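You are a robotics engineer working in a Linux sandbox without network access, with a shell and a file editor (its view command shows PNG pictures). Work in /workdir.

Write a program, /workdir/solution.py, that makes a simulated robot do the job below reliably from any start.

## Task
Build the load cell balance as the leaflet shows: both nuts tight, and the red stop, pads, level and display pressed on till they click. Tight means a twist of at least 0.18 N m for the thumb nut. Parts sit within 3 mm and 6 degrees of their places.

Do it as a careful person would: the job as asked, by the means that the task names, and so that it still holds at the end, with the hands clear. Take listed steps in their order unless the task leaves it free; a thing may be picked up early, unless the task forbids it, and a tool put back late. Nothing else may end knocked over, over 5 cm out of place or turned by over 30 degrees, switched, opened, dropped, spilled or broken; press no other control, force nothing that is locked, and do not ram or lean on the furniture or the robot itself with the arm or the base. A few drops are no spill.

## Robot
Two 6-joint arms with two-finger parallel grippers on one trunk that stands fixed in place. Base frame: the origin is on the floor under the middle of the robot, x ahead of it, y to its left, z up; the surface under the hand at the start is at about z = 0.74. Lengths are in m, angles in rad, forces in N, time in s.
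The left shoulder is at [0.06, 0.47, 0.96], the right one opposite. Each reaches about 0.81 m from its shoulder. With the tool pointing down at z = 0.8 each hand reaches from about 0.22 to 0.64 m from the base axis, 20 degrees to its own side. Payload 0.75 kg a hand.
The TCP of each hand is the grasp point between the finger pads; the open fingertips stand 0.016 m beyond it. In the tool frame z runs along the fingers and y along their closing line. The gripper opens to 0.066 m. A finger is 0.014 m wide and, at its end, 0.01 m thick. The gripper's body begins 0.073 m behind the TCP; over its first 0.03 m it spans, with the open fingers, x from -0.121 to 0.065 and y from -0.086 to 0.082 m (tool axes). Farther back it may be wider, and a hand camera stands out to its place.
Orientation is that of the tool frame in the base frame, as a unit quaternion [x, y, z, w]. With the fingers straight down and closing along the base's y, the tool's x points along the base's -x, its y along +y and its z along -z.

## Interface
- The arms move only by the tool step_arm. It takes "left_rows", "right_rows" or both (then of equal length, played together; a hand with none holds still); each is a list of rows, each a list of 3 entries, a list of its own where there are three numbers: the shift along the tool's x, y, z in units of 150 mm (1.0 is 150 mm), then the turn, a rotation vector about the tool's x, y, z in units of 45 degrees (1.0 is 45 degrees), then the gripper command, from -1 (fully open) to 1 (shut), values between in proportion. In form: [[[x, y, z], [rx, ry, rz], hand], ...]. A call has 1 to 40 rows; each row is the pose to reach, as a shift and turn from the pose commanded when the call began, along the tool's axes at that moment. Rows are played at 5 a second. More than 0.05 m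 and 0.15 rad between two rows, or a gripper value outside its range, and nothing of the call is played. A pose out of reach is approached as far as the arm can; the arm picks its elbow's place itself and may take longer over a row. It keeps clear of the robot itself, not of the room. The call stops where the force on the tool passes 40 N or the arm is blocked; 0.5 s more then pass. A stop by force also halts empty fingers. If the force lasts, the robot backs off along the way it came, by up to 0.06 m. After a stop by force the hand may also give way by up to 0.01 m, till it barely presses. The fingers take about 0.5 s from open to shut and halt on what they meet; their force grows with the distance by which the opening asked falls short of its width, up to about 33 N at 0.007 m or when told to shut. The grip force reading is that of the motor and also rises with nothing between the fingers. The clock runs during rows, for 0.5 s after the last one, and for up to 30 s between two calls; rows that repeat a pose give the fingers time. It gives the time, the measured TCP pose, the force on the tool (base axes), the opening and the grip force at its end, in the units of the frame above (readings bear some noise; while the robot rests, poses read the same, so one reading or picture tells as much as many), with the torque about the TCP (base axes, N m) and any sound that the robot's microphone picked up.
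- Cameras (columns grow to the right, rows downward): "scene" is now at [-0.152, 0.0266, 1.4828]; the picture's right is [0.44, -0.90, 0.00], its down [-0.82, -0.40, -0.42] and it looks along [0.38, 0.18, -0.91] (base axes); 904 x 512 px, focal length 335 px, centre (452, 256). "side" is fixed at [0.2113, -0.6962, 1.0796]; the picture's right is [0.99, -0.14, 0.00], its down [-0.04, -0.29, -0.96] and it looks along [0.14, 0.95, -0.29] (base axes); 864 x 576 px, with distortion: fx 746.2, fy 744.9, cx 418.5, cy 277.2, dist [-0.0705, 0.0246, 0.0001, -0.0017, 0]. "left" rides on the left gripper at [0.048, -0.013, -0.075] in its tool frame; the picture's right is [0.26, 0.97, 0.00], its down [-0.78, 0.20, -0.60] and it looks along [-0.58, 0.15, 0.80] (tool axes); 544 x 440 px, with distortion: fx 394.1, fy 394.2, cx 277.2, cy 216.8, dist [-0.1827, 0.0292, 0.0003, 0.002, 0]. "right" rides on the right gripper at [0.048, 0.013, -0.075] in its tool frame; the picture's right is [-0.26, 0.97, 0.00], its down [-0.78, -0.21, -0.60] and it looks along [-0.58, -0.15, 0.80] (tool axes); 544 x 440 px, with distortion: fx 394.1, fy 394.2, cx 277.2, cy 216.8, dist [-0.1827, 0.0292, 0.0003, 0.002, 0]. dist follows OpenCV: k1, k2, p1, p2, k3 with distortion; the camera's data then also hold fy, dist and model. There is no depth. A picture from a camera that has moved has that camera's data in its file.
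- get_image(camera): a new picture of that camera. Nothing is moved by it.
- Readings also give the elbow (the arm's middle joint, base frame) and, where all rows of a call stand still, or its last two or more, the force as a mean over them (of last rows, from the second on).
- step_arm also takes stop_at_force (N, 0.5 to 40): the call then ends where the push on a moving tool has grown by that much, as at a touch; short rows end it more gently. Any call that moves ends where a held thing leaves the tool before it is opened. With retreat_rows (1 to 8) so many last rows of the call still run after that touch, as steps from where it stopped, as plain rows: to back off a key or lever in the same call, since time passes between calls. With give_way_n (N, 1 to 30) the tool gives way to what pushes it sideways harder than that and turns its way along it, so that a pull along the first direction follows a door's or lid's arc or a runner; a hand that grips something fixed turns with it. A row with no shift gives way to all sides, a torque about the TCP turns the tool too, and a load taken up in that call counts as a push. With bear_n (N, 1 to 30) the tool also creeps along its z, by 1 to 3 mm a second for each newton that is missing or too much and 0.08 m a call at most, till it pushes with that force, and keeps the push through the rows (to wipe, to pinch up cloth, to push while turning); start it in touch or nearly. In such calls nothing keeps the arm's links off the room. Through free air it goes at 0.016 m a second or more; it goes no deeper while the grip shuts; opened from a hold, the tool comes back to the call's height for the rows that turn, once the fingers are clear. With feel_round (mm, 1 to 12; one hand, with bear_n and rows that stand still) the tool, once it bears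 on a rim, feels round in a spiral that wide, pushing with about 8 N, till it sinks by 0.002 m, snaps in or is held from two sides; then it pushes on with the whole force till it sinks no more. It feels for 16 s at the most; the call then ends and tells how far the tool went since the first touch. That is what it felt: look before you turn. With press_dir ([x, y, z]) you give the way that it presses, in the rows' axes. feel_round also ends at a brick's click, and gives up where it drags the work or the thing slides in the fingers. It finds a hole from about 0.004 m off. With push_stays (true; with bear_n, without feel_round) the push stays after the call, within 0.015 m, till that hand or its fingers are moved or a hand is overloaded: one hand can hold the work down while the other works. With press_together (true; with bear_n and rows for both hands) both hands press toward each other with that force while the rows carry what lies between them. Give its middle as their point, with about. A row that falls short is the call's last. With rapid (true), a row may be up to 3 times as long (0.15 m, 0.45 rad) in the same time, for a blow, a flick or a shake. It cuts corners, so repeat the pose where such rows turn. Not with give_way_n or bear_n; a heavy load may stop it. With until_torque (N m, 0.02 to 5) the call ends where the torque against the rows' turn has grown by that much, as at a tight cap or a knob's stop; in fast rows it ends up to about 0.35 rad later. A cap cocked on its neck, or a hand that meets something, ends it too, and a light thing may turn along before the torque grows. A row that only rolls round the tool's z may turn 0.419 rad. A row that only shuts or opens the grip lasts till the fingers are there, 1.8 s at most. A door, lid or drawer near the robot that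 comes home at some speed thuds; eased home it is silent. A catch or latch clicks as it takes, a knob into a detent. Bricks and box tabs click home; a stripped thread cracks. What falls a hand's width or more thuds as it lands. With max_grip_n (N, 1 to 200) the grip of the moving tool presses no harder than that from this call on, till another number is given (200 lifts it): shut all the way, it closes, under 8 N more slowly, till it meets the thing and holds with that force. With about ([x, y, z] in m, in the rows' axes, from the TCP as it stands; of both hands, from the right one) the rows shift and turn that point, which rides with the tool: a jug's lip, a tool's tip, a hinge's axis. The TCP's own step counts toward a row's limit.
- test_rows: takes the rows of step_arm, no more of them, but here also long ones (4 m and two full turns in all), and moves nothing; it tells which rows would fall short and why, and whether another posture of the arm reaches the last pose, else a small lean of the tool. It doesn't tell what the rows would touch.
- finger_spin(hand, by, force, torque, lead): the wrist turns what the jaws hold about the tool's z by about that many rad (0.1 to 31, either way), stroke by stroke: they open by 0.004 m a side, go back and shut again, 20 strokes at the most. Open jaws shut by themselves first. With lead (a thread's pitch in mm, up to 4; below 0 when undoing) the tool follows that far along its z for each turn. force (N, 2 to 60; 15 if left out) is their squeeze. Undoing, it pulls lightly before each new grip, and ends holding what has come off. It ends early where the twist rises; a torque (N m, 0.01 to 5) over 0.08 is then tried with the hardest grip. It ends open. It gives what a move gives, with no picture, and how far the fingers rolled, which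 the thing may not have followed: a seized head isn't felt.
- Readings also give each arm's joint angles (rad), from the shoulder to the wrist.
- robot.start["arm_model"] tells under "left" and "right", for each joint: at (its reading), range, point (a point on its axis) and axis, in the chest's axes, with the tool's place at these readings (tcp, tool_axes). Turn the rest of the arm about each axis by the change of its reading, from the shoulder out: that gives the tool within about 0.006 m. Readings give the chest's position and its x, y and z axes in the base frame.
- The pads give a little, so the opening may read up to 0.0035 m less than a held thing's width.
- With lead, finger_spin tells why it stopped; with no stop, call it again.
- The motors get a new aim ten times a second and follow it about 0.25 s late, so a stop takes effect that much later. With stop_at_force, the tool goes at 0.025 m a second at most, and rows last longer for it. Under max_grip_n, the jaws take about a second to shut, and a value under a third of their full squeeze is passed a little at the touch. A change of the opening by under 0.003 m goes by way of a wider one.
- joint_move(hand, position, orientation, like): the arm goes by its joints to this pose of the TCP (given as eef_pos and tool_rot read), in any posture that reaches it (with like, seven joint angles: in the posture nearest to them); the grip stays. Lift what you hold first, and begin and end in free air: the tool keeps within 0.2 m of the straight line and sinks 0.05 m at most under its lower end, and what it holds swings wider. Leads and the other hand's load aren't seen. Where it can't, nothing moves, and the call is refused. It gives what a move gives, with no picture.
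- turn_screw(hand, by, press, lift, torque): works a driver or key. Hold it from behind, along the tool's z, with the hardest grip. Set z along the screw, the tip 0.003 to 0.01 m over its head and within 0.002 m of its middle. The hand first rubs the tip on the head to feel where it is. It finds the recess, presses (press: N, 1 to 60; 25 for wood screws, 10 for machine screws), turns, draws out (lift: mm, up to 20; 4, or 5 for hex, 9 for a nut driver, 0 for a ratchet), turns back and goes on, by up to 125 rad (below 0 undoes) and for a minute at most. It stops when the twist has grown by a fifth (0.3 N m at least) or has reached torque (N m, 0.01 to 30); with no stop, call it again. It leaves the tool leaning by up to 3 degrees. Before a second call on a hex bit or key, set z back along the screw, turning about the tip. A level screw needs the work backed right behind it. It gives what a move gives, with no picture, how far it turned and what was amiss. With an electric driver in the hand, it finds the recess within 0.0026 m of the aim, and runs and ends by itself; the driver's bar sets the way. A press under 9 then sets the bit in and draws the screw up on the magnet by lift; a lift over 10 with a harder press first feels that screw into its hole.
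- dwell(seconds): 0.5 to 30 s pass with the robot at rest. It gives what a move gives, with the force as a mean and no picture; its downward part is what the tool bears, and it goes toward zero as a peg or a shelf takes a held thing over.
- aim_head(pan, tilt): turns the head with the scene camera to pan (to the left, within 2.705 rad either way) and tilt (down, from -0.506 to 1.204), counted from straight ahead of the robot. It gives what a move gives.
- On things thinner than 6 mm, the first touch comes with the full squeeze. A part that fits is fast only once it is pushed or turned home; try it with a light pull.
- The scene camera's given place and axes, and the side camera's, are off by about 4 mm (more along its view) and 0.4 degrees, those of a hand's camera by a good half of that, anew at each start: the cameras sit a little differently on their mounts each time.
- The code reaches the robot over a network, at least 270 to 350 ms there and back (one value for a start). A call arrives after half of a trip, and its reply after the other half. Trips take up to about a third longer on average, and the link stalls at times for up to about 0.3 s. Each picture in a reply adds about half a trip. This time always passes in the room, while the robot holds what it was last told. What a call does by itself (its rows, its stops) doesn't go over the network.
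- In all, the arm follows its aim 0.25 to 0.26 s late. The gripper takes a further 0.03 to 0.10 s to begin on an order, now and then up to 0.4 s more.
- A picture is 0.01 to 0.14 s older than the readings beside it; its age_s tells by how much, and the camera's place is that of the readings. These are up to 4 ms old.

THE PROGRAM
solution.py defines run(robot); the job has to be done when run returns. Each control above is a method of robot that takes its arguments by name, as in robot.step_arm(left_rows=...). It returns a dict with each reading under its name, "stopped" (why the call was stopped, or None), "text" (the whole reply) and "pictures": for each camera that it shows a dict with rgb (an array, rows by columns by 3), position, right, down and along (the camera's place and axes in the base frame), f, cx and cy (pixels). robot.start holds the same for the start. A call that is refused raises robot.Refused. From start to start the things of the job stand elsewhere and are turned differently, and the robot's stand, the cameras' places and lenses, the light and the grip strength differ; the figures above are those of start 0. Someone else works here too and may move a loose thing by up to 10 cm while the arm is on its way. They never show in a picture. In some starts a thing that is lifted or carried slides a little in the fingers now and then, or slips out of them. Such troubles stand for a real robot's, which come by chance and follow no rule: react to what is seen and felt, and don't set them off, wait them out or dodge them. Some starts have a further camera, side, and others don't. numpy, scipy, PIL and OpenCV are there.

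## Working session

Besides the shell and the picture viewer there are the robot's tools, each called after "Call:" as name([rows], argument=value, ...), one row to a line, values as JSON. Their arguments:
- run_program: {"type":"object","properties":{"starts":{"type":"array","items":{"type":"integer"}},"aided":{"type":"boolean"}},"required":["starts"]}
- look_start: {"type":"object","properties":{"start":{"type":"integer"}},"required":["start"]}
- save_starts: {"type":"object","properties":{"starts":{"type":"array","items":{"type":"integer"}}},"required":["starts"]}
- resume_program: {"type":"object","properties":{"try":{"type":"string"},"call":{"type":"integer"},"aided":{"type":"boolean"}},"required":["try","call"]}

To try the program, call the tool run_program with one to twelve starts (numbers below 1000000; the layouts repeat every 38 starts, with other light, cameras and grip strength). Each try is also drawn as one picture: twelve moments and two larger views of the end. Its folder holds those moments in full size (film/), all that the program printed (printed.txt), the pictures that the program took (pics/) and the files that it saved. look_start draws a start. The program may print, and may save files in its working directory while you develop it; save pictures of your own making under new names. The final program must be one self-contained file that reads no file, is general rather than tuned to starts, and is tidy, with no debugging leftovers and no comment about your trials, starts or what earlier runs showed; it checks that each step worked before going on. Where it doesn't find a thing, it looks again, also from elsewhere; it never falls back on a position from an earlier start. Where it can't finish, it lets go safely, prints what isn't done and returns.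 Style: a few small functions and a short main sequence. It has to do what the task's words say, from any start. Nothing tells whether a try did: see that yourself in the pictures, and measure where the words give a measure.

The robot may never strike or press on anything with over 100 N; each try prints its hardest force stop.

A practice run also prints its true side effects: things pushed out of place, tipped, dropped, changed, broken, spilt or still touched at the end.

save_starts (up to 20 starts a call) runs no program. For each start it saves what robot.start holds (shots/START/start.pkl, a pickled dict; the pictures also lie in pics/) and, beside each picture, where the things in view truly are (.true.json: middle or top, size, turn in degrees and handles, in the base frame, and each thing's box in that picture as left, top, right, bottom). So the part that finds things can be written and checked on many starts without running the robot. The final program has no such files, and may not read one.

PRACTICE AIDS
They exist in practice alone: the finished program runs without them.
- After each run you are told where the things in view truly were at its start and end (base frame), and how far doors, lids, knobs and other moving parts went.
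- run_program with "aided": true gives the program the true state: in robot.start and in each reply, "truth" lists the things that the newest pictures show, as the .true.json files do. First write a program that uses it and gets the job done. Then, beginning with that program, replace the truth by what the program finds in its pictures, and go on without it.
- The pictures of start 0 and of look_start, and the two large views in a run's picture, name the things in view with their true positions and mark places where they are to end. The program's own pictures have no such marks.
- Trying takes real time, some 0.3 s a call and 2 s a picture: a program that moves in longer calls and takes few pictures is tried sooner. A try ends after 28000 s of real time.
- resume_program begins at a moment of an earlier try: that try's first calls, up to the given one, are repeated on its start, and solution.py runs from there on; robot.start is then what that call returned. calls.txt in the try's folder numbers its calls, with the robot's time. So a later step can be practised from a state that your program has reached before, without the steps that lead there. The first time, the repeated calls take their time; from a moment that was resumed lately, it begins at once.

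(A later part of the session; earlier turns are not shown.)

```bash
cd /workdir; cat src/h_hand.py
```

```text
# ---------------------------------------------------------------- looking closely

LOOSE_SPREAD = [25, 25, 1.2, 0.003, 0.003, 0.3]
HELD_SPREADS = ([1.5, 0.7, 1.0, 0.02, 0.02, 0.02], 12), ([5, 1.5, 5, 0.08, 0.2, 0.05], 45)
BUILT_SPREAD = [1.3, 1.3, 0.6, 0.004, 0.004, 0.025]
PLAY = {NUT: ([2, 2, 2, 0.002, 0.002, 0.002], 18), PAN: ([6, 6, 3, 0.06, 0.06, 0.01], 36)}


def holes_show(view, pose):
    """Above 0 where a load cell at this pose has its holes, below 0 where it has its stud and pins instead."""
    x, y = np.mgrid[-6:6.1:0.6, -6:6.1:0.6]
    score = 0
    for middle, radius in (-68, 2.5), (-53, 3.5), (-38, 2.5):
        uv = view.project(apply(pose, np.dstack([x + middle, y, np.full_like(x, 22.7)])))
        if sample(view.free, uv).min() > 0.5:
            spot = np.clip(np.hypot(x, y) - radius, -0.5, 0.5)
            score += np.nan_to_num(np.corrcoef(sample(view.image, uv).mean(2).ravel(), spot.ravel())[0, 1]) - 0.74
    return score


def sight(bench, arm, thing, roughly):
    """Corrects the pose of a loose part by a picture from the hand; tells whether it changed much."""
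    view, kind = arm.look(), thing.kind
    turns = (-0.2, 0, 0.2) if roughly and kind.turns < 24 else (0,)
    guises = [rz(2 * np.pi * k / kind.guises / kind.turns) for k in range(kind.guises if roughly else 1)]
    fit = max((view.fit(kind.shape, thing.pose @ guise, LOOSE_SPREAD, 60 if roughly else 15, turns) for guise in guises),
              key=lambda fit: quality(fit) + (1000 * holes_show(view, fit.pose) if kind is CELL else 0))
    note("sight", view, kind, fit, thing.pose)
    if fit.share < (0.7 if kind is PAN else 0.55):
        bench.misses.append(thing)
        raise Trouble("the %s is not where it seemed to be" % kind.name)
    change = twist(inv(thing.pose) @ fit.pose)
    thing.pose = at(*fit.pose[:3, 3]) @ rz(yaw_of(fit.pose))
    return norm(change[:2]) > 10 or abs(change[5]) > 0.15


def see_held(view, thing, grasp):
    """Corrects how a part lies in the fingers, and marks what it covers.  Of the pan, too little shows."""
    tool, kind = grasp.arm.tool, thing.kind
    thing.pose, pinch = tool @ inv(grasp.hold), tool @ at(*PINCH)
    if kind is not PAN:
        tight, wide = (max((view.fit(kind.shape, thing.pose @ rz(turn), spread, span, axes=pinch) for turn in {0, grasp.skew}),
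                           key=quality) for spread, span in HELD_SPREADS)
        fit = wide if quality(wide) > 1.4 * quality(tight) else tight
        note("held" if fit is tight else "held wide", view, kind, fit, thing.pose)
        if fit.share < 0.4:
            raise Trouble("the %s is not to be seen in the fingers" % kind.name)
        thing.pose, grasp.hold, grasp.skew = fit.pose, inv(fit.pose) @ tool, 0
    for body in thing.bodies:
        view.hide(body)


def see_base(bench, arm, view):
    """Corrects the arm's errors by what shows of the base."""
    free = view.free.copy()
    for thing in bench.built.values():
        for body in thing.bodies:
            view.hide(body)
    fit = max((view.fit(plate_shape, bench.plate, [3, 3, 1.5, 0.005, 0.005, 0.02], span) for span in (0, 18)), key=quality)
    learnt = fit.hits > 15 and arm.learn(view, fit, bench.plate, PLATE_SPREAD)
    note("plate %s" % learnt, view, BASE, fit, bench.plate)
    view.free = free


def see_built(bench, view, name):
    """Corrects the pose of a part of the balance; tells whether it shows where it should."""
    thing, names = bench.built[name], list(bench.built)
    for later in names[names.index(name) + 1:]:
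        for body in bench.built[later].bodies:
            view.hide(body)
    spread, widest = PLAY.get(thing.kind, (BUILT_SPREAD, 18))
    fit = max((view.fit(thing.kind.shape, thing.pose, spread, span) for span in (0, widest)), key=quality)
    note("built", view, thing.kind, fit, thing.pose)
    shows = fit.share > 0.5 and fit.hits > 14
    if shows:
        thing.pose = fit.pose
    return shows


# ---------------------------------------------------------------- handling parts

def approach(bench, thing, grasp):
    """Goes to a loose part by sight; tells whether it lies as the grasp expects."""
    arm, back = grasp.arm, 40 + 0.6 * np.ptp(thing.kind.corners[:, 0])
    call_up(bench, arm)
    arm.opening = OPEN
    travel(bench, arm, thing.pose @ grasp.hold @ at(0.4 * back - 18, 0, -back))
    if sight(bench, arm, thing, True):
        return False
    arm.opening = grasp.opening
    arm.move(thing.pose @ grasp.hold @ at(z=-26), 20)
    return not sight(bench, arm, thing, False)


def pick(bench, thing, grasp):
    arm, tool = grasp.arm, thing.pose @ grasp.hold
    arm.settle(tool @ at(z=-24), 2.5)
    arm.move(tool, 6, free=False)
    if (arm.tool - tool)[2, 3] > 5:
        raise Trouble("something is in the way beside the %s" % thing.kind.name)
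    arm.settle(tool, 0.8 if thing.kind is NUT else 2)
    arm.grip(0)
    say("grip", arm.gap, grasp.width, twist(inv(tool) @ arm.tool)[:3])
    if not max(1, grasp.width - 4) < arm.gap < grasp.opening - 10 + 10 * abs(grasp.skew):
        raise Trouble("the fingers missed the %s" % thing.kind.name)
    grasp.hold, arm.clicked = inv(thing.pose) @ arm.tool, False
    bench.held, bench.taken_from = (thing, grasp), thing.pose
    arm.move(at(z=22) @ arm.tool, 8)
    see_held(arm.look(), thing, grasp)


def open_up(bench):
    grasp = bench.held[1]
    if not grasp.arm.clicked:
        grasp.arm.relax(0.8)
    grasp.arm.grip(grasp.opening - 2)


def let_go(bench, rise=32):
    arm = bench.arm
    if arm.opening == 0:
        open_up(bench)
    bench.held = None
    arm.move(at(z=rise) @ arm.tool, 10)


def set_down(bench, spot):
    thing, grasp = bench.held
    arm = grasp.arm
    travel(bench, arm, at(z=20) @ spot @ grasp.hold)
    arm.move(at(z=-4) @ spot @ grasp.hold, 3, free=False)
    thing.pose = spot
    let_go(bench)


def line_up(bench, step, place, rise, offset=(0, 0)):
    """Brings the held part over its seat by sight; gives the tool's pose with the part seated."""
    thing, grasp = bench.held
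    arm = grasp.arm
    view = arm.look()
    see_held(view, thing, grasp)
    see_base(bench, arm, view)
    if step.host != "base":
        see_built(bench, view, step.host)
    tool = at(*offset) @ bench.seat(step) @ place @ grasp.hold
    if overlap(Room(bench, thing).known, apply(tool, hand_points(grasp.width))) > 1 or not arm.reaches(tool):
        raise Trouble("the %s has slid in the fingers" % step.kind.name)
    hover = at(z=step.depth + rise) @ tool
    if norm((hover - arm.tool)[:3, 3]) > 10:
        arm.move(at(z=2) @ hover, 8)
    arm.settle(hover, 0.7 if rise < 4 else 3)
    say("lined", twist(inv(at(z=step.depth + rise) @ tool) @ arm.tool)[:3], arm.q[2])
    return tool


def lower(arm, tool, step):
    """Lowers a part over what holds it and presses it home; tells whether it got there."""
    first, last = step.depth - 3, 1 if step.kind in (NUT, PAN) else -18 if step.clicks else -4
    for goal in np.linspace(first, last, int((first - last) / (3 if step.clicks else 5)) + 2):
        try:
            if goal == first:
                arm.creep(at(z=goal) @ tool, free=False)
            else:
                arm.move(at(z=goal) @ tool, 3, free=False)
        except Blocked:
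            return step.clicks and arm.clicked
        *beside, height = (arm.tool - tool)[:3, 3]
        say("lower", goal, (arm.tool - tool)[:3, 3], arm.reply[arm.side + "_contact_force"], arm.clicked)
        if step.clicks and arm.clicked:
            return True
        if height > max(goal + 6, 2.8) or norm(beside) > 3.5:
            return False
    if step.kind is NUT:
        return height < step.depth - 1.5 and norm(beside) < 2.2
    return step.kind is PAN or not step.clicks and height < 2.8


def insert(bench, step, place):
    """Lines the held part up and lowers it, feeling round its seat if it does not go on."""
    arm = bench.arm
    line_up(bench, step, place, 10)
    for offset in (0, 0), (0, 0), (1.3, 0), (-1.3, 0), (0, 1.3), (0, -1.3):
        tool = line_up(bench, step, place, 3, offset)
        if lower(arm, tool, step):
            if step.kind is NUT:
                arm.roll(min(arm.q[5] + 1.5, 2.9), 0.2, until_torque=0.15)
            open_up(bench)
            if arm.clicked or not step.clicks:
                return
            arm.relax()
            arm.grip(0)
        arm.move(at(z=step.depth + 10) @ tool, 6)
    raise Trouble("the %s does not go on" % step.name)


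def fit_on(bench, step, pose):
    """Sets the held part on its seat, turned as the pose has it; a nut also gets its first turn."""
    thing, grasp = bench.held
    arm, place = grasp.arm, inv(bench.seat(step)) @ pose
    travel(bench, arm, at(z=step.depth + 10) @ pose @ grasp.hold @ at(z=-30))
    try:
        insert(bench, step, place)
        let_go(bench)
    finally:
        if not (bench.held and arm.gap > 1) and (arm.clicked or not step.clicks):
            thing.pose = bench.seat(step) @ place @ at(z=5 * (step.kind is NUT))
            bench.built[step.name] = thing
            bench.loose.remove(thing)
        bench.allow_for_sliding(0.5)


def confirm(bench, name):
    """Checks by sight that a part sits on its seat."""
    arm = bench.arm
    for side in None, 0, 70, -70:
        view = arm.look() if side is None else view_from(bench, arm, bench.built[name].pose[:3, 3], 60, side, 170)
        see_base(bench, arm, view)
        if see_built(bench, view, name):
            return
    del bench.built[name]
    raise Trouble("the %s is not to be seen on its seat" % name)


def push_pan(bench, seat, offset):
    """Straddles the pan's rim where it ought to be, and brings it there by nearly shutting the fingers."""
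    heading = np.arctan2(offset[1], offset[0])
    goal = at(*seat[:3, 3] + (0, 0, 3)) @ rz(heading) @ at(-1.2)
    options = [(grasp, goal @ turn @ grasp.hold) for grasp in grasps(bench.arms, PAN) for turn in QUARTERS[1::2]]
    grasp, tool = min(options, key=lambda option: option[0].arm.strain(at(z=20) @ option[1]) + 4 * option[0].lean ** 2
                      + (option[0].arm is not bench.arm))
    arm, opening = grasp.arm, 16 + 2 * norm(offset)
    call_up(bench, arm)
    arm.opening = opening
    travel(bench, arm, at(z=25) @ tool)
    see_base(bench, arm, arm.look())
    arm.move(tool, 6)
    arm.settle(tool, 0.8)
    arm.grip(5)
    say("pushed", arm.side, grasp.lean, (arm.tool - tool)[:3, 3], arm.gap)
    arm.grip(14)
    arm.move(at(z=30) @ arm.tool, 8)


def centre_pan(bench, step):
    """Looks down on the pan, and pushes it by its rim till it has dropped over the pads."""
    pan, seat = bench.built[step.name], bench.seat(step)
    for side in 0, 0, 40, -40, 0, 40, -40:
        arm = bench.arm
        arm.opening = OPEN
        view = view_from(bench, arm, apply(seat, (0, 0, 26)), 20, side, 240)
        see_base(bench, arm, view)
        if see_built(bench, view, step.name):
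            *offset, height = apply(pan.pose, (0, 0, 13)) - apply(seat, (0, 0, 13))
            say("pan off", np.array(offset), height, np.degrees(np.arccos(pan.pose[2, 2])), true("round pan"), true("carrier"))
            if norm(offset) < 1.8:
                return
            push_pan(bench, seat, offset)
    raise Trouble("the pan does not drop over the pads")


# ---------------------------------------------------------------- screwing

def regrip(bench, name, hold, angle):
    """Opens the fingers round a nut, rolls the wrist back to an angle and shuts them again by sight."""
    arm, nut = bench.arm, bench.built[name]
    arm.relax()
    arm.grip(42)
    arm.roll(angle, 0.41)
    if not see_built(bench, arm.look(), name):
        raise Trouble("the %s is not to be seen between the fingers" % name)
    tool = at(*nut.pose[:3, 3]) @ hold
    tool = tool @ rz(angle - arm.solve(tool)[5])
    arm.settle(tool, 0.8)
    arm.relax()
    arm.grip(0)
    say("regrip", (arm.tool - tool)[:3, 3], nut.pose[:3, 3], arm.gap, true("thumb nut"), true("base"))
    if abs(arm.gap - 24.7) > 2:
        raise Trouble("the fingers missed the %s" % name)


def screw(bench, step):
    """Runs a nut down its stud stroke by stroke, then tightens it in short efforts."""
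    nut = bench.built[step.name]
    room = Room(bench, nut)
    options = [(*room.best(grasp, NUT, nut.pose), grasp) for grasp in grasps([bench.arm], NUT)]
    _, pose, grasp = min(options, key=lambda option: option[0] + 100 * option[2].lean ** 2)
    arm, tool = grasp.arm, pose @ grasp.hold
    hold, middle = at(*-pose[:3, 3]) @ tool, arm.solve(tool)[5]
    reach = np.interp(abs(grasp.lean), [0.04, 0.09, 0.2], [2.6, 1.4, 0.9])
    say("screw", np.degrees(grasp.lean), middle, reach, arm.solve(tool))
    arm.opening = 42
    travel(bench, arm, at(z=12) @ tool)
    efforts = []
    for _ in range(int(30 / reach) + 6):
        snug = bool(efforts) and efforts[-1] > 0.1
        regrip(bench, step.name, hold, middle - (0.35 if snug else reach))
        before = arm.tool
        if snug:
            twists = [arm.roll(middle + angle, 0.05) and (arm.command[5] - arm.q[5]) * WRIST_STIFFNESS for angle in (-0.1, 0.1, 0.3)]
            efforts.append(max(twists))
            say("effort", np.array(twists), arm.reply[arm.side + "_torque"], (arm.tool - before)[:3, 3], arm.gap)
            if sum(effort >= TIGHT for effort in efforts) > 2:
                break
        elif not arm.roll(middle + reach, 0.25, until_torque=0.11):
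            efforts.append(0.11)
        say("stroke", arm.q[5], (arm.tool - before)[:3, 3], arm.reply[arm.side + "_torque"], arm.gap, efforts)
    else:
        raise Trouble("the %s does not get tight" % step.name)
    bench.held = nut, grasp
    let_go(bench)
    bench.allow_for_sliding(3)
    confirm(bench, step.name)
    say("screwed", nut.pose[:3, 3], true("thumb nut"), true("base"), true("load cell"))
```

```bash
cd /workdir; cat src/i_job.py; cat dev/build.sh; cat dev/dbg.py
```

```text
# ---------------------------------------------------------------- the job

@dataclass
class Step:
    name: str
    kind: Kind
    host: str           # the part that it goes on
    place: np.ndarray   # its pose on that part
    depth: float        # how far above its seat it first touches
    clicks: bool = False


TIGHT = 0.18   # N m
ACROSS = rz(-np.pi / 2)
STEPS = [Step("red stop", STOP, "base", at(*PEG), 6, True),
         Step("first spacer", SPACER, "base", at(*STUD) @ ACROSS, 41),
         Step("load cell", CELL, "base", at(*STUD, 11.6) @ ACROSS @ at(53), 30),
         Step("first nut", NUT, "base", at(*STUD, 34.3), 7.5),
         Step("second spacer", SPACER, "load cell", at(53, 0, 22.7), 28.5),
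         Step("carrier", CARRIER, "load cell", at(53, 0, 34.3), 17),
         Step("second nut", NUT, "carrier", at(z=9), 7.5),
         *[Step("pad %d" % (k + 1), PAD, "carrier", peg, 7, True) for k, peg in enumerate(CARRIER_PEGS)],
         Step("level", LEVEL, "base", at(*RING), 5, True),
         Step("display", DISPLAY, "base", at(*BRACKETS) @ ACROSS, 4, True),
         Step("pan", PAN, "carrier", at(z=22), 6)]


def mount(bench, step, thorough):
    """Takes a part of the step's kind to its seat."""
    for count in range(9):
        plan, grasp = choose(bench, thorough and count < 5)
        say(step.name, plan.kind.name, grasp.arm.side, round(np.degrees(grasp.lean)), grasp.skew, plan.thing.pose[:2, 3].round())
        if approach(bench, plan.thing, grasp):
            pick(bench, plan.thing, grasp)
            _, pose, seated = plan.onward(grasp)
            if pose is None:
                raise Trouble("the %s cannot be set as it is held" % plan.kind.name)
            if seated:
                return fit_on(bench, step, pose)
            say("staging", pose[:3, 3])
            set_down(bench, pose)
    raise Trouble("the %s cannot be brought to its seat" % step.kind.name)


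def free_hand(bench):
    """Takes the working hand up from the work, and sets down what it still holds."""
    arm = bench.arm
    if arm is None or arm.parked:
        return
    if not (bench.held and arm.gap > 1):
        bench.held = None
        arm.grip(max(arm.opening, arm.gap + 12))
    arm.move(at(z=35) @ arm.tool, 8, free=False)
    if bench.held:
        thing, grasp = bench.held
        room = Room(bench, thing)
        spots = [room.best(grasp, thing.kind, spot) for spot in room.free_spots(thing.kind, bench.plate[:2, 3])]
        _, spot = min(spots, key=lambda option: option[0], default=(0, None))
        set_down(bench, bench.taken_from if spot is None else spot)


def do(bench, step, attempt):
    if step.name not in bench.built:
        if attempt or bench.plate is None:
            bench.survey(0.2 + 0.15 * (attempt // 2) * (-1) ** attempt, step.kind)
        for arm in bench.arms:
            if not arm.calibrated:
                calibrate(bench, arm)
        mount(bench, step, attempt < 2)
    if step.kind is PAN:
        return centre_pan(bench, step)
    confirm(bench, step.name)
    if step.kind is NUT:
        screw(bench, step)


def insist(bench, step):
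    """Does a step, beginning anew after each trouble; tells whether it is done."""
    for attempt in range(7):
        try:
            if attempt:
                free_hand(bench)
            do(bench, step, attempt)
            return True
        except Trouble as trouble:
            print("%s: %s" % (step.name, trouble))
    return False


def withdraw(bench):
    for _ in range(3):
        try:
            free_hand(bench)
            for arm in bench.arms:
                park(bench, arm)
            return
        except Trouble as trouble:
            print("withdrawing: %s" % trouble)


def run(robot):
    bench = Bench(robot)
    for arm in bench.arms:
        arm.rest()
    left = [step.name for step in itertools.dropwhile(lambda step: insist(bench, step), STEPS)]
    withdraw(bench)
    print("Not done: " + ", ".join(left) if left else "The balance is built.")
#!/bin/bash
# usage: build.sh [python lines to append]; build.sh final
cd /workdir; cat src/[a-z]_*.py > /tmp/all.py
if [ "$1" = final ]; then grep -vE '^\s*(say|note)\(' /tmp/all.py > solution.py; else (cat /tmp/all.py dev/dbg.py; echo "$1") > solution.py; fi
(cat /tmp/all.py; echo 'def say(*a): pass'; echo 'def note(*a): pass') > dev/sol.py; python3 -c "import ast;ast.parse(open('solution.py').read())"; wc -l solution.py

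# ---- development helpers
import pickle, os, time as _t
np.set_printoptions(precision=2,suppress=True,linewidth=200)
cv2.setNumThreads(1)
LOGF=[None]; NOTES=[]; KINDS={k.name:k for k in (STOP,SPACER,CELL,NUT,CARRIER,PAD,LEVEL,DISPLAY,PAN,BASE)}; B=[None]
_print=print
def log(*a):
    if LOGF[0] is None: LOGF[0]=open('log.txt','w')
    _print(*a,file=LOGF[0],flush=True)
def now(): return max(a.reply['time'] for a in B[0].arms)
def print(*a): _print('%.0f'%now(),*a); log('!!',*a)
def say(tag,*a): log(' ',tag,*[np.round(x,2) if isinstance(x,(np.ndarray,float)) else x for x in a])
def note(tag,view,kind,fit,prior):
    d=twist(inv(prior)@fit.pose); log('  [%d] %s %.2f %d'%(len(NOTES),tag,fit.share,fit.hits),d[:3].round(1),(d[3:]*1000).round())
    pickle.dump(dict(tag=tag,kind=kind.name,fit=fit.pose,prior=prior,share=fit.share,hits=fit.hits,pose=view.pose,focal=view.focal,centre=view.centre,dist=view.dist,tools=[a.tool for a in B[0].arms],truth=TRUTH.get('now'),
        jpg=cv2.imencode('.jpg',view.image.round().astype(np.uint8),[cv2.IMWRITE_JPEG_QUALITY,97,cv2.IMWRITE_JPEG_SAMPLING_FACTOR,cv2.IMWRITE_JPEG_SAMPLING_FACTOR_444])[1],free=cv2.imencode('.png',view.free.astype(np.uint8))[1]),open('notes.pkl','ab')); NOTES.append(tag)
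def extra(r): return [l for l in r['text'].split('\n') if not l.startswith(('left_','right_','chest','head','time','left joints','right joints'))]
def truth(robot,name,cam='scene',src=None):
    th=src if src is not None else robot.get_image(camera=cam)['truth']
    return [t for t in th if name in t['name']]
def keep(b,name):
    d=dict(arms=[{k:v for k,v in a.__dict__.items() if k not in('robot','reply','logged')} for a in b.arms],plate=b.plate,clutter=b.clutter,loose=[(t.kind.name,t.pose) for t in b.loose],built={k:(t.kind.name,t.pose) for k,t in b.built.items()})
    pickle.dump(d,open('%s.pkl'%name,'wb')); log('kept',name,'t=%.1f'%now(),'cpu %.0f'%_t.process_time())
FROM=None; TRUTH={}
import sys as _s
def hook(robot):
    get=robot.get_image
    def get_image(**k):
        r=get(**k); TRUTH['now']=r.get('truth') or []; return r
    robot.get_image=get_image
def true(name):
    c=B[0].arm.tool[:3,3]/1000; T=sorted([t for t in TRUTH.get('now',[]) if name in t['name']],key=lambda t:norm(np.array(t['centre'])-c))
    return '(%s %s)'%(' '.join('%.1f'%(1000*x) for x in T[0]['centre']),T[0]['yaw']) if T else ''
_read=Arm.read
def _rd(a,reply):
    _read(a,reply); s=a.side
    if reply.get('stopped'): log('   stopped:',reply['stopped'][:90])
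    if 'heard' in reply['text']: log('   ',[l for l in reply['text'].split('\n') if 'heard' in l])
    a.logged=reply
Arm.read=_rd
def _wrap(name):
    f=getattr(Arm,name)
    def g(a,*x,**k):
        out=f(a,*x,**k); r=a.reply; s=a.side; fr=_s._getframe(1); who=[]
        while fr and len(who)<4: who.append(fr.f_code.co_name); fr=fr.f_back
        pickle.dump(dict(side=s,t=r['time'],who=who,command=a.command,q=a.q,angles=r[s+'_joint angles'],force=r[s+'_contact_force'],torque=r[s+'_torque'],gap=a.gap,lag=a.lag.copy(),grip=r[s+'_finger_force']),open('moves.pkl','ab')); return out
    setattr(Arm,name,g)
_wrap('play'); _wrap('roll')
_init=Bench.__init__
def _new(b,robot):
    B[0]=b; hook(robot)
    if FROM is None or robot.start['time']<1: return _init(b,robot)
    d=pickle.load(open('/workdir/runs/'+FROM+'.pkl','rb')); b.robot=robot; b.arms=[]; b.held=None; b.misses=[]; b.arm=None
    for s in d['arms']:
        a=Arm.__new__(Arm); a.calibrated=True; a.parked=a.clicked=False; a.__dict__.update(s); a.robot=robot; a.read(robot.start); a.rest=(lambda a=a: a.__dict__.pop('rest')); b.arms.append(a); b.arm=b.arm if a.parked else a
    b.plate,b.clutter=d['plate'],d['clutter']; b.loose=[Thing(KINDS[k],p) for k,p in d['loose']]; b.built={n:Thing(KINDS[k],p) for n,(k,p) in d['built'].items()}
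    if b.clutter.shape!=MAP_SHAPE: b.clutter=np.full(MAP_SHAPE,TABLE,np.float32)
Bench.__init__=_new
_insist=insist; UNTIL=None
def insist(b,step):
    if step.name in b.built: return True
    ok=_insist(b,step); keep(b,step.name); return ok and step.name!=UNTIL
```

```bash
cd /workdir; for d in runs/028_*; do echo "== $d"; cat $d/printed.txt | cut -c1-200 | head -20; done
```

```text
== runs/028_start78
1052 pad 3: the pad cannot be set as it is held
1476 The balance is built.
== runs/028_start80
209 load cell: the load cell is not where it seemed to be
1479 The balance is built.
== runs/028_start81
660 carrier: the carrier is not where it seemed to be
1070 second nut: the second nut does not go on
1857 pad 3: the pad 3 does not go on
2269 The balance is built.
== runs/028_start82
661 first nut: the first nut does not get tight
784 second spacer: the spacer is not where it seemed to be
1673 pad 3: the pad 3 does not go on
1961 pad 4: the pad 4 does not go on
2145 pad 4: the pad 4 does not go on
2487 The balance is built.
== runs/028_start83
1477 level: the level does not go on
1676 The balance is built.
== runs/028_start85
1318 The balance is built.
== runs/028_start87
1349 The balance is built.
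== runs/028_start88
1345 pan: the pan is not where it seemed to be
1363 pan: the pan is not where it seemed to be
1387 pan: the pan is not where it seemed to be
1398 pan: no pan is to be seen within reach
1398 pan: no pan is to be seen within reach
1398 pan: no pan is to be seen within reach
1398 pan: no pan is to be seen within reach
1398 Not done: pan
== runs/028_start91
1433 pad 4: the pad 4 does not go on
1566 pad 4: the pad has slid in the fingers
1722 pad 4: the pad 4 does not go on
1896 pad 4: the pad 4 does not go on
2040 pad 4: the pad 4 does not go on
2326 The balance is built.
== runs/028_start92
274 first nut: the thumb nut is not where it seemed to be
837 carrier: the carrier does not go on
994 carrier: the carrier does not go on
1282 second nut: the second nut does not go on
1332 second nut: the arm was stopped in row 8 (right hand): the held thing left the tool
1842 pad 2: the pad 2 does not go on
2268 display: the display does not go on
2444 The balance is built.
== runs/028_start93
1374 level: the arm was stopped in row 1 (left hand): the force on the tool passed its limit at 40 N (the readings are from after the stop)
1417 level: the fingers missed the level
1456 level: the fingers missed the level
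1730 The balance is built.
== runs/028_start94
1077 pad 3: the pad 3 does not go on
1407 The balance is built.
```

```bash
cd /workdir; for d in runs/028_*; do echo "== $d"; grep -E "effort|screwed" $d/log.txt | awk '{ if ($1=="effort") {s=$0; sub(/\].*/,"]",s); printf "%s", s} else print "  ->", $0 }' | sed 's/  effort//g' | cut -c1-330; grep -o -E "snap|pop|crack|thud" $d/log.txt | sort | uniq -c | tr '\n' ' '; echo; done
```

```text
== runs/028_start78
 [0.25 0.14 0.26] [0.27 0.17 0.31] [0.17 0.21 0.29]  ->   screwed [442.89 155.41 788.69] (436.0 164.0 795.0 136.0) (415.0 80.0 768.0 -90.0) (437.0 111.0 791.0 -90.0)
 [0.27 0.17 0.28] [0.3  0.2  0.26] [0.33 0.2  0.24]  ->   screwed [443.39  50.69 809.41] (437.0 58.0 816.0 -114.0) (414.0 80.0 768.0 -90.0) (437.0 111.0 791.0 -90.0)
      7 snap 
== runs/028_start80
 [0.23 0.17 0.21] [0.32 0.14 0.2 ] [0.27 0.19 0.17]  ->   screwed [442.55  67.69 787.07] (436.0 64.0 795.0 64.0) (414.0 -19.0 768.0 -90.0) (436.0 10.0 791.0 -90.0)
 [0.22 0.2  0.21] [0.21 0.15 0.26] [0.2  0.16 0.2 ]  ->   screwed [442.68 -38.81 808.75] (437.0 -42.0 816.0 -152.0) (414.0 -19.0 768.0 -90.0) (436.0 11.0 791.0 -90.0)
      7 snap 
== runs/028_start81
 [0.19 0.11 0.23] [0.25 0.13 0.25] [0.21 0.11 0.25]  ->   screwed [440.13 109.36 787.84] (436.0 114.0 795.0 -46.0) (414.0 31.0 768.0 -90.0) (436.0 61.0 791.0 -90.0)
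 [0.26 0.15 0.23] [0.19 0.21 0.22] [0.2  0.21 0.2 ]  ->   screwed [440.72   5.61 809.5 ] (435.0 9.0 816.0 -7.0) (414.0 31.0 768.0 -90.0) (435.0 62.0 791.0 -90.0)
      7 snap 
== runs/028_start82
 [0.11 0.18 0.05] [0.09 0.17 0.09] [0.08 0.17 0.08] [0.12 0.14 0.12] [0.1  0.14 0.16] [0.11 0.1  0.13] [0.13 0.13 0.14] [0.12 0.11 0.14] [0.13 0.13 0.09] [0.14 0.17 0.18] [0.15 0.13 0.21] [0.16 0.14 0.15] [0.1  0.11 0.1 ] [0.19 0.06 0.12]  ->   screwed [446.87  73.17 786.95] (436.0 63.0 795.0 117.0) (415.0 -20.0 768.0 -90.0) (43
 [0.23 0.18 0.17] [0.18 0.14 0.23] [0.22 0.21 0.28]  ->   screwed [446.93 -33.12 808.59] (438.0 -43.0 816.0 88.0) (415.0 -20.0 768.0 -90.0) (437.0 10.0 791.0 -90.0)
      7 snap 
== runs/028_start83
 [0.2  0.11 0.17] [0.15 0.12 0.14] [0.16 0.07 0.21] [0.16 0.11 0.14] [0.18 0.07 0.17] [0.19 0.1  0.16]  ->   screwed [434.4  169.15 787.98] (436.0 164.0 795.0 24.0) (415.0 81.0 768.0 -90.0) (437.0 110.0 791.0 -90.0)
 [0.14 0.23 0.12] [0.18 0.14 0.18] [0.26 0.1  0.21]  ->   screwed [435.05  62.98 808.65] (437.0 57.0 816.0 163.0) (415.0 81.0 768.0 -90.0) (437.0 110.0 791.0 -90.0)
      1 pop       8 snap 
== runs/028_start85
 [0.26 0.26 0.22] [0.21 0.22 0.28] [0.19 0.22 0.24]  ->   screwed [429.86 166.13 787.1 ] (436.0 163.0 795.0 -42.0) (415.0 80.0 768.0 -90.0) (436.0 111.0 791.0 -90.0)
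 [0.25 0.29 0.26] [0.24 0.17 0.29] [0.29 0.2  0.33]  ->   screwed [428.97  61.56 809.18] (435.0 58.0 816.0 71.0) (414.0 80.0 768.0 -90.0) (436.0 111.0 791.0 -90.0)
      8 snap 
== runs/028_start87
 [0.2  0.14 0.18] [0.15 0.2  0.22] [0.12 0.24 0.19]  ->   screwed [437.11 158.06 786.73] (437.0 163.0 795.0 38.0) (415.0 80.0 768.0 -90.0) (436.0 111.0 791.0 -90.0)
 [0.27 0.2  0.3 ] [0.22 0.2  0.22] [0.16 0.25 0.25]  ->   screwed [435.09  52.83 808.52] (436.0 58.0 816.0 174.0) (415.0 80.0 768.0 -90.0) (436.0 111.0 791.0 -90.0)
      7 snap 
== runs/028_start88
 [0.19 0.11 0.28] [0.25 0.2  0.26] [0.32 0.19 0.17]  ->   screwed [434.45 165.45 786.86] (436.0 163.0 795.0 -114.0) (415.0 80.0 768.0 -90.0) (437.0 111.0 791.0 -90.0)
 [0.2  0.2  0.21] [0.24 0.11 0.24] [0.24 0.17 0.21]  ->   screwed [433.46  60.4  808.56] (436.0 58.0 816.0 -90.0) (414.0 80.0 768.0 -90.0) (436.0 111.0 791.0 -90.0)
      7 snap 
== runs/028_start91
 [0.27 0.15 0.22] [0.25 0.15 0.17] [0.22 0.16 0.1 ]  ->   screwed [440.2   66.47 788.16] (436.0 64.0 795.0 -117.0) (414.0 -19.0 768.0 -90.0) (436.0 11.0 791.0 -90.0)
 [0.17 0.23 0.16] [0.17 0.22 0.22] [0.16 0.16 0.19]  ->   screwed [441.82 -38.6  808.7 ] (436.0 -42.0 816.0 -61.0) (414.0 -19.0 768.0 -90.0) (436.0 11.0 791.0 -90.0)
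      7 snap 
== runs/028_start92
 [0.25 0.21 0.28] [0.3  0.2  0.29] [0.29 0.21 0.27]  ->   screwed [441.42  54.99 786.96] (436.0 63.0 795.0 -93.0) (415.0 -20.0 768.0 -90.0) (437.0 10.0 791.0 -90.0)
 [0.21 0.21 0.18] [0.18 0.24 0.22] [0.11 0.19 0.18]  ->   screwed [441.38 -50.88 808.86] (435.0 -45.0 816.0 -60.0) (413.0 -22.0 768.0 -91.0) (436.0 8.0 791.0 -91.0)
      7 snap 
== runs/028_start93
 [0.21 0.29 0.22] [0.11 0.22 0.16] [0.14 0.2  0.21]  ->   screwed [445.39 158.56 786.75] (437.0 163.0 795.0 -10.0) (415.0 80.0 768.0 -90.0) (437.0 110.0 791.0 -90.0)
 [0.21 0.16 0.2 ] [0.16 0.18 0.17] [0.13 0.27 0.22] [0.16 0.22 0.17]  ->   screwed [444.68  52.97 808.83] (437.0 57.0 816.0 -142.0) (415.0 80.0 768.0 -90.0) (437.0 110.0 791.0 -90.0)
      1 pop       8 snap 
== runs/028_start94
 [0.13 0.27 0.19] [0.19 0.15 0.25] [0.28 0.19 0.24]  ->   screwed [436.53 225.13 788.54] (436.0 213.0 795.0 87.0) (414.0 130.0 768.0 -90.0) (436.0 161.0 791.0 -90.0)
 [0.26 0.19 0.18] [0.21 0.28 0.17] [0.21 0.26 0.14]  ->   screwed [439.19 120.55 808.99] (436.0 107.0 816.0 106.0) (414.0 130.0 768.0 -90.0) (436.0 160.0 791.0 -90.0)
      7 snap 
```

```bash
cd /workdir; grep -E "regrip|effort|stroke|screw|!!" runs/028_start82/log.txt | cut -c1-210 | head -90
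```

```text
  screw 0.0 -0.06 2.6 [-0.81  1.06  0.83 -0.06  1.24 -0.06]
  regrip [-0.26 -0.02  0.38] [446.48  73.73 793.58] 24.8 (437.0 63.0 801.0 59.0) (415.0 -20.0 768.0 -90.0)
  stroke 2.52 [ 0.01 -0.11 -0.67] [-0.09, -0.04, 0.07] 24.8 []
  regrip [ 0.14 -0.36  2.8 ] [446.21  73.65 793.  ] 24.9 (437.0 63.0 800.0 123.0) (415.0 -20.0 768.0 -90.0)
  stroke 2.53 [ 0.1   0.1  -0.49] [-0.2, -0.2, 0.09] 24.9 []
  regrip [ 0.28 -0.3   1.13] [446.35  73.48 792.07] 24.7 (437.0 63.0 799.0 -175.0) (415.0 -20.0 768.0 -90.0)
  stroke 2.53 [ 0.42  0.48 -0.55] [-0.02, -0.11, 0.02] 24.7 []
  regrip [-0.13  0.49  2.83] [446.21  73.5  791.11] 24.7 (437.0 63.0 798.0 -112.0) (415.0 -20.0 768.0 -90.0)
  stroke 2.53 [ 0.   -0.49 -0.71] [0.18, 0.19, 0.05] 24.7 []
  regrip [-0.02  0.76  0.33] [446.13  73.44 790.65] 24.7 (437.0 63.0 797.0 -49.0) (415.0 -20.0 768.0 -90.0)
  stroke 2.52 [-0.31 -0.4  -0.31] [-0.25, -0.25, 0.08] 24.6 []
  regrip [-0.12  1.42  1.04] [446.15  73.49 789.66] 24.8 (437.0 63.0 797.0 19.0) (415.0 -20.0 768.0 -90.0)
  stroke 2.53 [-0.78 -1.3   0.11] [0.26, 0.18, 0.04] 24.8 []
  regrip [-0.04  0.41  0.  ] [446.2   73.48 789.16] 25.0 (437.0 63.0 796.0 85.0) (415.0 -20.0 768.0 -90.0)
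  stroke 2.53 [-0.09 -0.6   0.79] [-0.08, -0.28, 0.06] 24.8 []
  regrip [ 0.26 -0.2  -0.26] [445.86  73.76 787.91] 24.7 (437.0 63.0 795.0 155.0) (415.0 -20.0 768.0 -90.0)
  stroke -2.12 [0.13 0.3  0.02] [0.13, 0.04, 0.11] 24.8 [0.11]
  regrip [0.02 0.43 0.86] [446.22  73.35 787.68] 24.8 (437.0 63.0 795.0 126.0) (415.0 -20.0 768.0 -90.0)
  effort [0.11 0.18 0.05] [0.18, -0.03, 0.13] [ 0.27 -0.21 -0.32] 24.9
  stroke 0.23 [ 0.27 -0.21 -0.32] [0.18, -0.03, 0.13] 24.9 [0.11, np.float64(0.18212055378012643)]
  regrip [0.21 0.39 1.1 ] [446.1   73.48 787.62] 24.6 (437.0 63.0 795.0 125.0) (415.0 -20.0 768.0 -90.0)
  effort [0.09 0.17 0.09] [-0.16, -0.21, 0.11] [-0.02 -0.21 -0.21] 24.5
  stroke 0.23 [-0.02 -0.21 -0.21] [-0.16, -0.21, 0.11] 24.5 [0.11, np.float64(0.18212055378012643), np.float64(0.16557250590145092)]
  regrip [-0.32  0.06  0.43] [446.42  73.74 787.66] 24.8 (437.0 63.0 795.0 125.0) (415.0 -20.0 768.0 -90.0)
  effort [0.08 0.17 0.08] [0.15, -0.01, 0.13] [ 0.25 -0.22 -0.53] 24.8
  stroke 0.23 [ 0.25 -0.22 -0.53] [0.15, -0.01, 0.13] 24.8 [0.11, np.float64(0.18212055378012643), np.float64(0.16557250590145092), np.float64(0.17111775729195428)]
  regrip [-0.6   0.48 -1.46] [446.22  73.74 787.87] 24.9 (437.0 63.0 795.0 124.0) (415.0 -20.0 768.0 -90.0)
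  effort [0.12 0.14 0.12] [-0.11, -0.21, 0.13] [ 0.56 -0.41  0.66] 24.9
  stroke 0.23 [ 0.56 -0.41  0.66] [-0.11, -0.21, 0.13] 24.9 [0.11, np.float64(0.18212055378012643), np.float64(0.16557250590145092), np.float64(0.17111775729195428), np.float64(0.13877597949888784)]
  regrip [-0.48  0.51 -0.73] [446.18  73.54 787.99] 24.6 (437.0 63.0 795.0 123.0) (415.0 -20.0 768.0 -90.0)
  effort [0.1  0.14 0.16] [0.16, 0.07, 0.12] [ 0.58  0.19 -0.61] 24.6
  stroke 0.22 [ 0.58  0.19 -0.61] [0.16, 0.07, 0.12] 24.6 [0.11, np.float64(0.18212055378012643), np.float64(0.16557250590145092), np.float64(0.17111775729195428), np.float64(0.13877597949888784), np.float64(0.
  regrip [0.71 0.21 0.43] [445.97  73.72 787.91] 24.8 (437.0 63.0 795.0 122.0) (415.0 -20.0 768.0 -90.0)
  effort [0.11 0.1  0.13] [0.03, -0.18, 0.14] [-0.43  0.19 -0.71] 24.8
  stroke 0.23 [-0.43  0.19 -0.71] [0.03, -0.18, 0.14] 24.8 [0.11, np.float64(0.18212055378012643), np.float64(0.16557250590145092), np.float64(0.17111775729195428), np.float64(0.13877597949888784), np.float64(0
  regrip [-0.27  0.45  0.37] [446.44  73.78 787.86] 24.8 (437.0 63.0 795.0 122.0) (415.0 -20.0 768.0 -90.0)
  effort [0.13 0.13 0.14] [-0.04, -0.21, 0.12] [ 0.07 -0.21 -0.22] 25.0
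  stroke 0.22 [ 0.07 -0.21 -0.22] [-0.04, -0.21, 0.12] 25.0 [0.11, np.float64(0.18212055378012643), np.float64(0.16557250590145092), np.float64(0.17111775729195428), np.float64(0.13877597949888784), np.float64(
  regrip [-0.31  0.14  0.37] [446.05  73.84 787.69] 24.7 (437.0 63.0 795.0 121.0) (415.0 -20.0 768.0 -90.0)
  effort [0.12 0.11 0.14] [-0.2, -0.21, 0.13] [ 0.67 -0.72  0.08] 24.7
  stroke 0.22 [ 0.67 -0.72  0.08] [-0.2, -0.21, 0.13] 24.7 [0.11, np.float64(0.18212055378012643), np.float64(0.16557250590145092), np.float64(0.17111775729195428), np.float64(0.13877597949888784), np.float64(0
  regrip [ 0.85 -0.18  1.34] [446.25  73.83 787.89] 24.8 (437.0 63.0 795.0 121.0) (415.0 -20.0 768.0 -90.0)
  effort [0.13 0.13 0.09] [-0.21, -0.17, 0.17] [-0.39 -0.69  1.49] 24.8
  stroke 0.23 [-0.39 -0.69  1.49] [-0.21, -0.17, 0.17] 24.8 [0.11, np.float64(0.18212055378012643), np.float64(0.16557250590145092), np.float64(0.17111775729195428), np.float64(0.13877597949888784), np.float64(
!! first nut: the first nut does not get tight
  screw 0.0 -0.06 2.6 [-0.81  1.07  0.83 -0.06  1.23 -0.06]
  regrip [0.27 0.26 2.21] [445.99  74.13 787.13] 24.8 (437.0 63.0 795.0 120.0) (415.0 -20.0 768.0 -90.0)
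  stroke -1.94 [ 0.69  0.49 -0.3 ] [0.06, 0.07, -0.02] 24.7 [0.11]
  regrip [-0.08  0.03  0.36] [446.45  73.65 787.5 ] 24.7 (436.0 63.0 795.0 120.0) (415.0 -20.0 768.0 -90.0)
  effort [0.14 0.17 0.18] [-0.2, -0.11, 0.2] [-0.03 -0.19 -0.13] 24.8
  stroke 0.22 [-0.03 -0.19 -0.13] [-0.2, -0.11, 0.2] 24.8 [0.11, np.float64(0.18162137141824186)]
  regrip [-0.29  0.05  0.38] [446.75  73.52 787.77] 24.8 (436.0 63.0 795.0 119.0) (415.0 -20.0 768.0 -90.0)
  effort [0.15 0.13 0.21] [0.05, 0.14, 0.16] [ 0.49 -0.92  0.5 ] 24.7
  stroke 0.22 [ 0.49 -0.92  0.5 ] [0.05, 0.14, 0.16] 24.7 [0.11, np.float64(0.18162137141824186), np.float64(0.20611802869494683)]
  regrip [ 0.25 -0.35  1.16] [446.48  73.75 787.83] 24.6 (436.0 63.0 795.0 119.0) (415.0 -20.0 768.0 -90.0)
  effort [0.16 0.14 0.15] [-0.15, -0.1, 0.22] [ 0.06 -0.6  -0.05] 24.8
  stroke 0.22 [ 0.06 -0.6  -0.05] [-0.15, -0.1, 0.22] 24.8 [0.11, np.float64(0.18162137141824186), np.float64(0.20611802869494683), np.float64(0.15656176639700536)]
  regrip [ 0.08  0.04 -0.04] [446.52  73.61 787.77] 24.6 (436.0 63.0 795.0 118.0) (415.0 -20.0 768.0 -90.0)
  effort [0.1  0.11 0.1 ] [-0.23, -0.24, 0.1] [ 0.08 -1.1   0.67] 24.5
  stroke 0.23 [ 0.08 -1.1   0.67] [-0.23, -0.24, 0.1] 24.5 [0.11, np.float64(0.18162137141824186), np.float64(0.20611802869494683), np.float64(0.15656176639700536), np.float64(0.10813956368007294)]
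  regrip [ 0.56 -0.46  0.3 ] [446.35  73.73 787.71] 24.6 (436.0 63.0 795.0 118.0) (415.0 -20.0 768.0 -90.0)
  effort [0.19 0.06 0.12] [-0.25, -0.17, 0.15] [ 0.26 -1.54  0.2 ] 24.9
  screwed [446.87  73.17 786.95] (436.0 63.0 795.0 117.0) (415.0 -20.0 768.0 -90.0) (437.0 10.0 791.0 -90.0)
!! second spacer: the spacer is not where it seemed to be
  screw 2.5 0.1 2.51 [0.84 1.06 0.77 0.03 1.25 0.1 ]
  regrip [1.21 0.26 0.91] [446.93 -32.77 814.88] 25.1 (437.0 -43.0 822.0 28.0) (415.0 -20.0 768.0 -90.0)
  stroke 2.6 [-1.59  0.99 -0.01] [-0.17, 0.23, 0.05] 25.1 []
  regrip [0.69 0.16 2.89] [447.19 -32.7  814.36] 24.6 (437.0 -43.0 821.0 101.0) (415.0 -20.0 768.0 -90.0)
  stroke 2.6 [-1.31  0.39 -0.32] [-0.1, 0.04, 0.03] 24.7 []
  regrip [0.67 0.14 2.22] [446.99 -32.74 813.11] 24.7 (437.0 -43.0 820.0 179.0) (415.0 -20.0 768.0 -90.0)
  stroke 2.6 [-1.38  0.99 -0.68] [-0.03, 0.16, 0.08] 24.7 []
  regrip [ 0.85  0.41 -1.35] [447.12 -32.75 812.54] 25.2 (437.0 -43.0 819.0 -107.0) (415.0 -20.0 768.0 -90.0)
  stroke 2.6 [-1.38  0.7  -0.4 ] [0.05, 0.02, 0.04] 25.2 []
  regrip [0.68 0.16 1.75] [446.9  -32.78 811.53] 24.6 (437.0 -43.0 818.0 -35.0) (415.0 -20.0 768.0 -90.0)
  stroke 2.6 [-1.36  0.49  0.73] [0.12, -0.17, 0.08] 24.5 []
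  regrip [0.41 0.16 2.18] [447.01 -32.66 810.81] 24.8 (437.0 -43.0 818.0 42.0) (415.0 -20.0 768.0 -90.0)
  stroke 2.61 [-0.8   0.6   0.19] [-0.06, 0.06, 0.03] 24.8 []
  regrip [1.26 0.22 3.91] [447.18 -32.85 809.82] 25.1 (437.0 -43.0 817.0 117.0) (415.0 -20.0 768.0 -90.0)
  stroke 2.6 [-1.89  1.19 -0.71] [-0.22, 0.12, 0.07] 25.1 []
  regrip [ 0.98 -0.01  2.01] [447.02 -32.48 809.26] 24.6 (437.0 -43.0 816.0 -171.0) (415.0 -20.0 768.0 -90.0)
  stroke -0.48 [-1.78 -0.01  0.02] [0.04, 0.1, 0.1] 25.2 [0.11]
  regrip [-0.62 -0.68  0.55] [446.91 -32.88 808.6 ] 25.2 (437.0 -43.0 816.0 92.0) (415.0 -20.0 768.0 -90.0)
  effort [0.23 0.18 0.17] [0.0, -0.06, 0.27] [-0.77 -0.1   0.23] 25.1
  stroke 0.38 [-0.77 -0.1   0.23] [0.0, -0.06, 0.27] 25.1 [0.11, np.float64(0.2295012707395514)]
  regrip [-0.63 -0.48  0.09] [446.78 -33.01 808.74] 25.0 (437.0 -43.0 816.0 91.0) (415.0 -20.0 768.0 -90.0)
  effort [0.18 0.14 0.23] [0.04, 0.06, 0.27] [-1.2 -0.1 -0.3] 25.0
  stroke 0.37 [-1.2 -0.1 -0.3] [0.04, 0.06, 0.27] 25.0 [0.11, np.float64(0.2295012707395514), np.float64(0.22613142802512587)]
  regrip [-0.91 -0.74 -0.37] [447.   -33.12 808.73] 24.9 (437.0 -43.0 816.0 89.0) (415.0 -20.0 768.0 -90.0)
  effort [0.22 0.21 0.28] [0.0, -0.2, 0.34] [ 0.28  0.62 -0.34] 24.8
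  screwed [446.93 -33.12 808.59] (438.0 -43.0 816.0 88.0) (415.0 -20.0 768.0 -90.0) (437.0 10.0 791.0 -90.0)
```

```bash
cd /workdir; ls runs/028_start82; tail -5 runs/028_start82/calls.txt | cut -c1-200; ls dev; cat runs/028_start82/*.txt | grep -i -E "tight|twist" | head
```

```text
calls.txt
carrier.pkl
display.pkl
film
film.png
first nut.pkl
first spacer.pkl
level.pkl
load cell.pkl
log.txt
moves.pkl
notes.pkl
pad 1.pkl
pad 2.pkl
pad 3.pkl
pad 4.pkl
pan.pkl
pics
printed.txt
red stop.pkl
second nut.pkl
second spacer.pkl
solution.py
1079 2477.1 s step_arm
1080 2477.5 s get_image
1081 2479.3 s step_arm
1082 2482.0 s step_arm
1083 2487.3 s step_arm
aid.py
an1.py
an2.py
an3.py
ba.py
ba14.pkl
ba_base.py
ba_fing.py
ba_parts.py
ba_plate.pkl
ba_plate.py
build.sh
cal_off.py
cam.py
col.py
dbg.py
e1.py
e2.py
e3.py
e4.py
ed.py
fit0.py
guise2.py
guise3.py
guise_off.py
kin0.py
lags.py
land.py
lib0.py
mont.py
mv.py
mv2.py
mv3.py
mv4.py
mv5.py
mv6.py
mv7.py
mv8.py
mv9.py
notes.py
nut_off.py
paderr.py
pan_off.py
pan_off2.py
parts8.pkl
peg_off.py
plan_dbg.py
plan_dbg2.py
plan_off.py
py
relerr.py
sol.py
sur_off.py
t.py
truth.py
viz.py
x1.py
x2.py
x3.py
x4.py
x5.py
x6.py
!! first nut: the first nut does not get tight
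661 first nut: the first nut does not get tight
```

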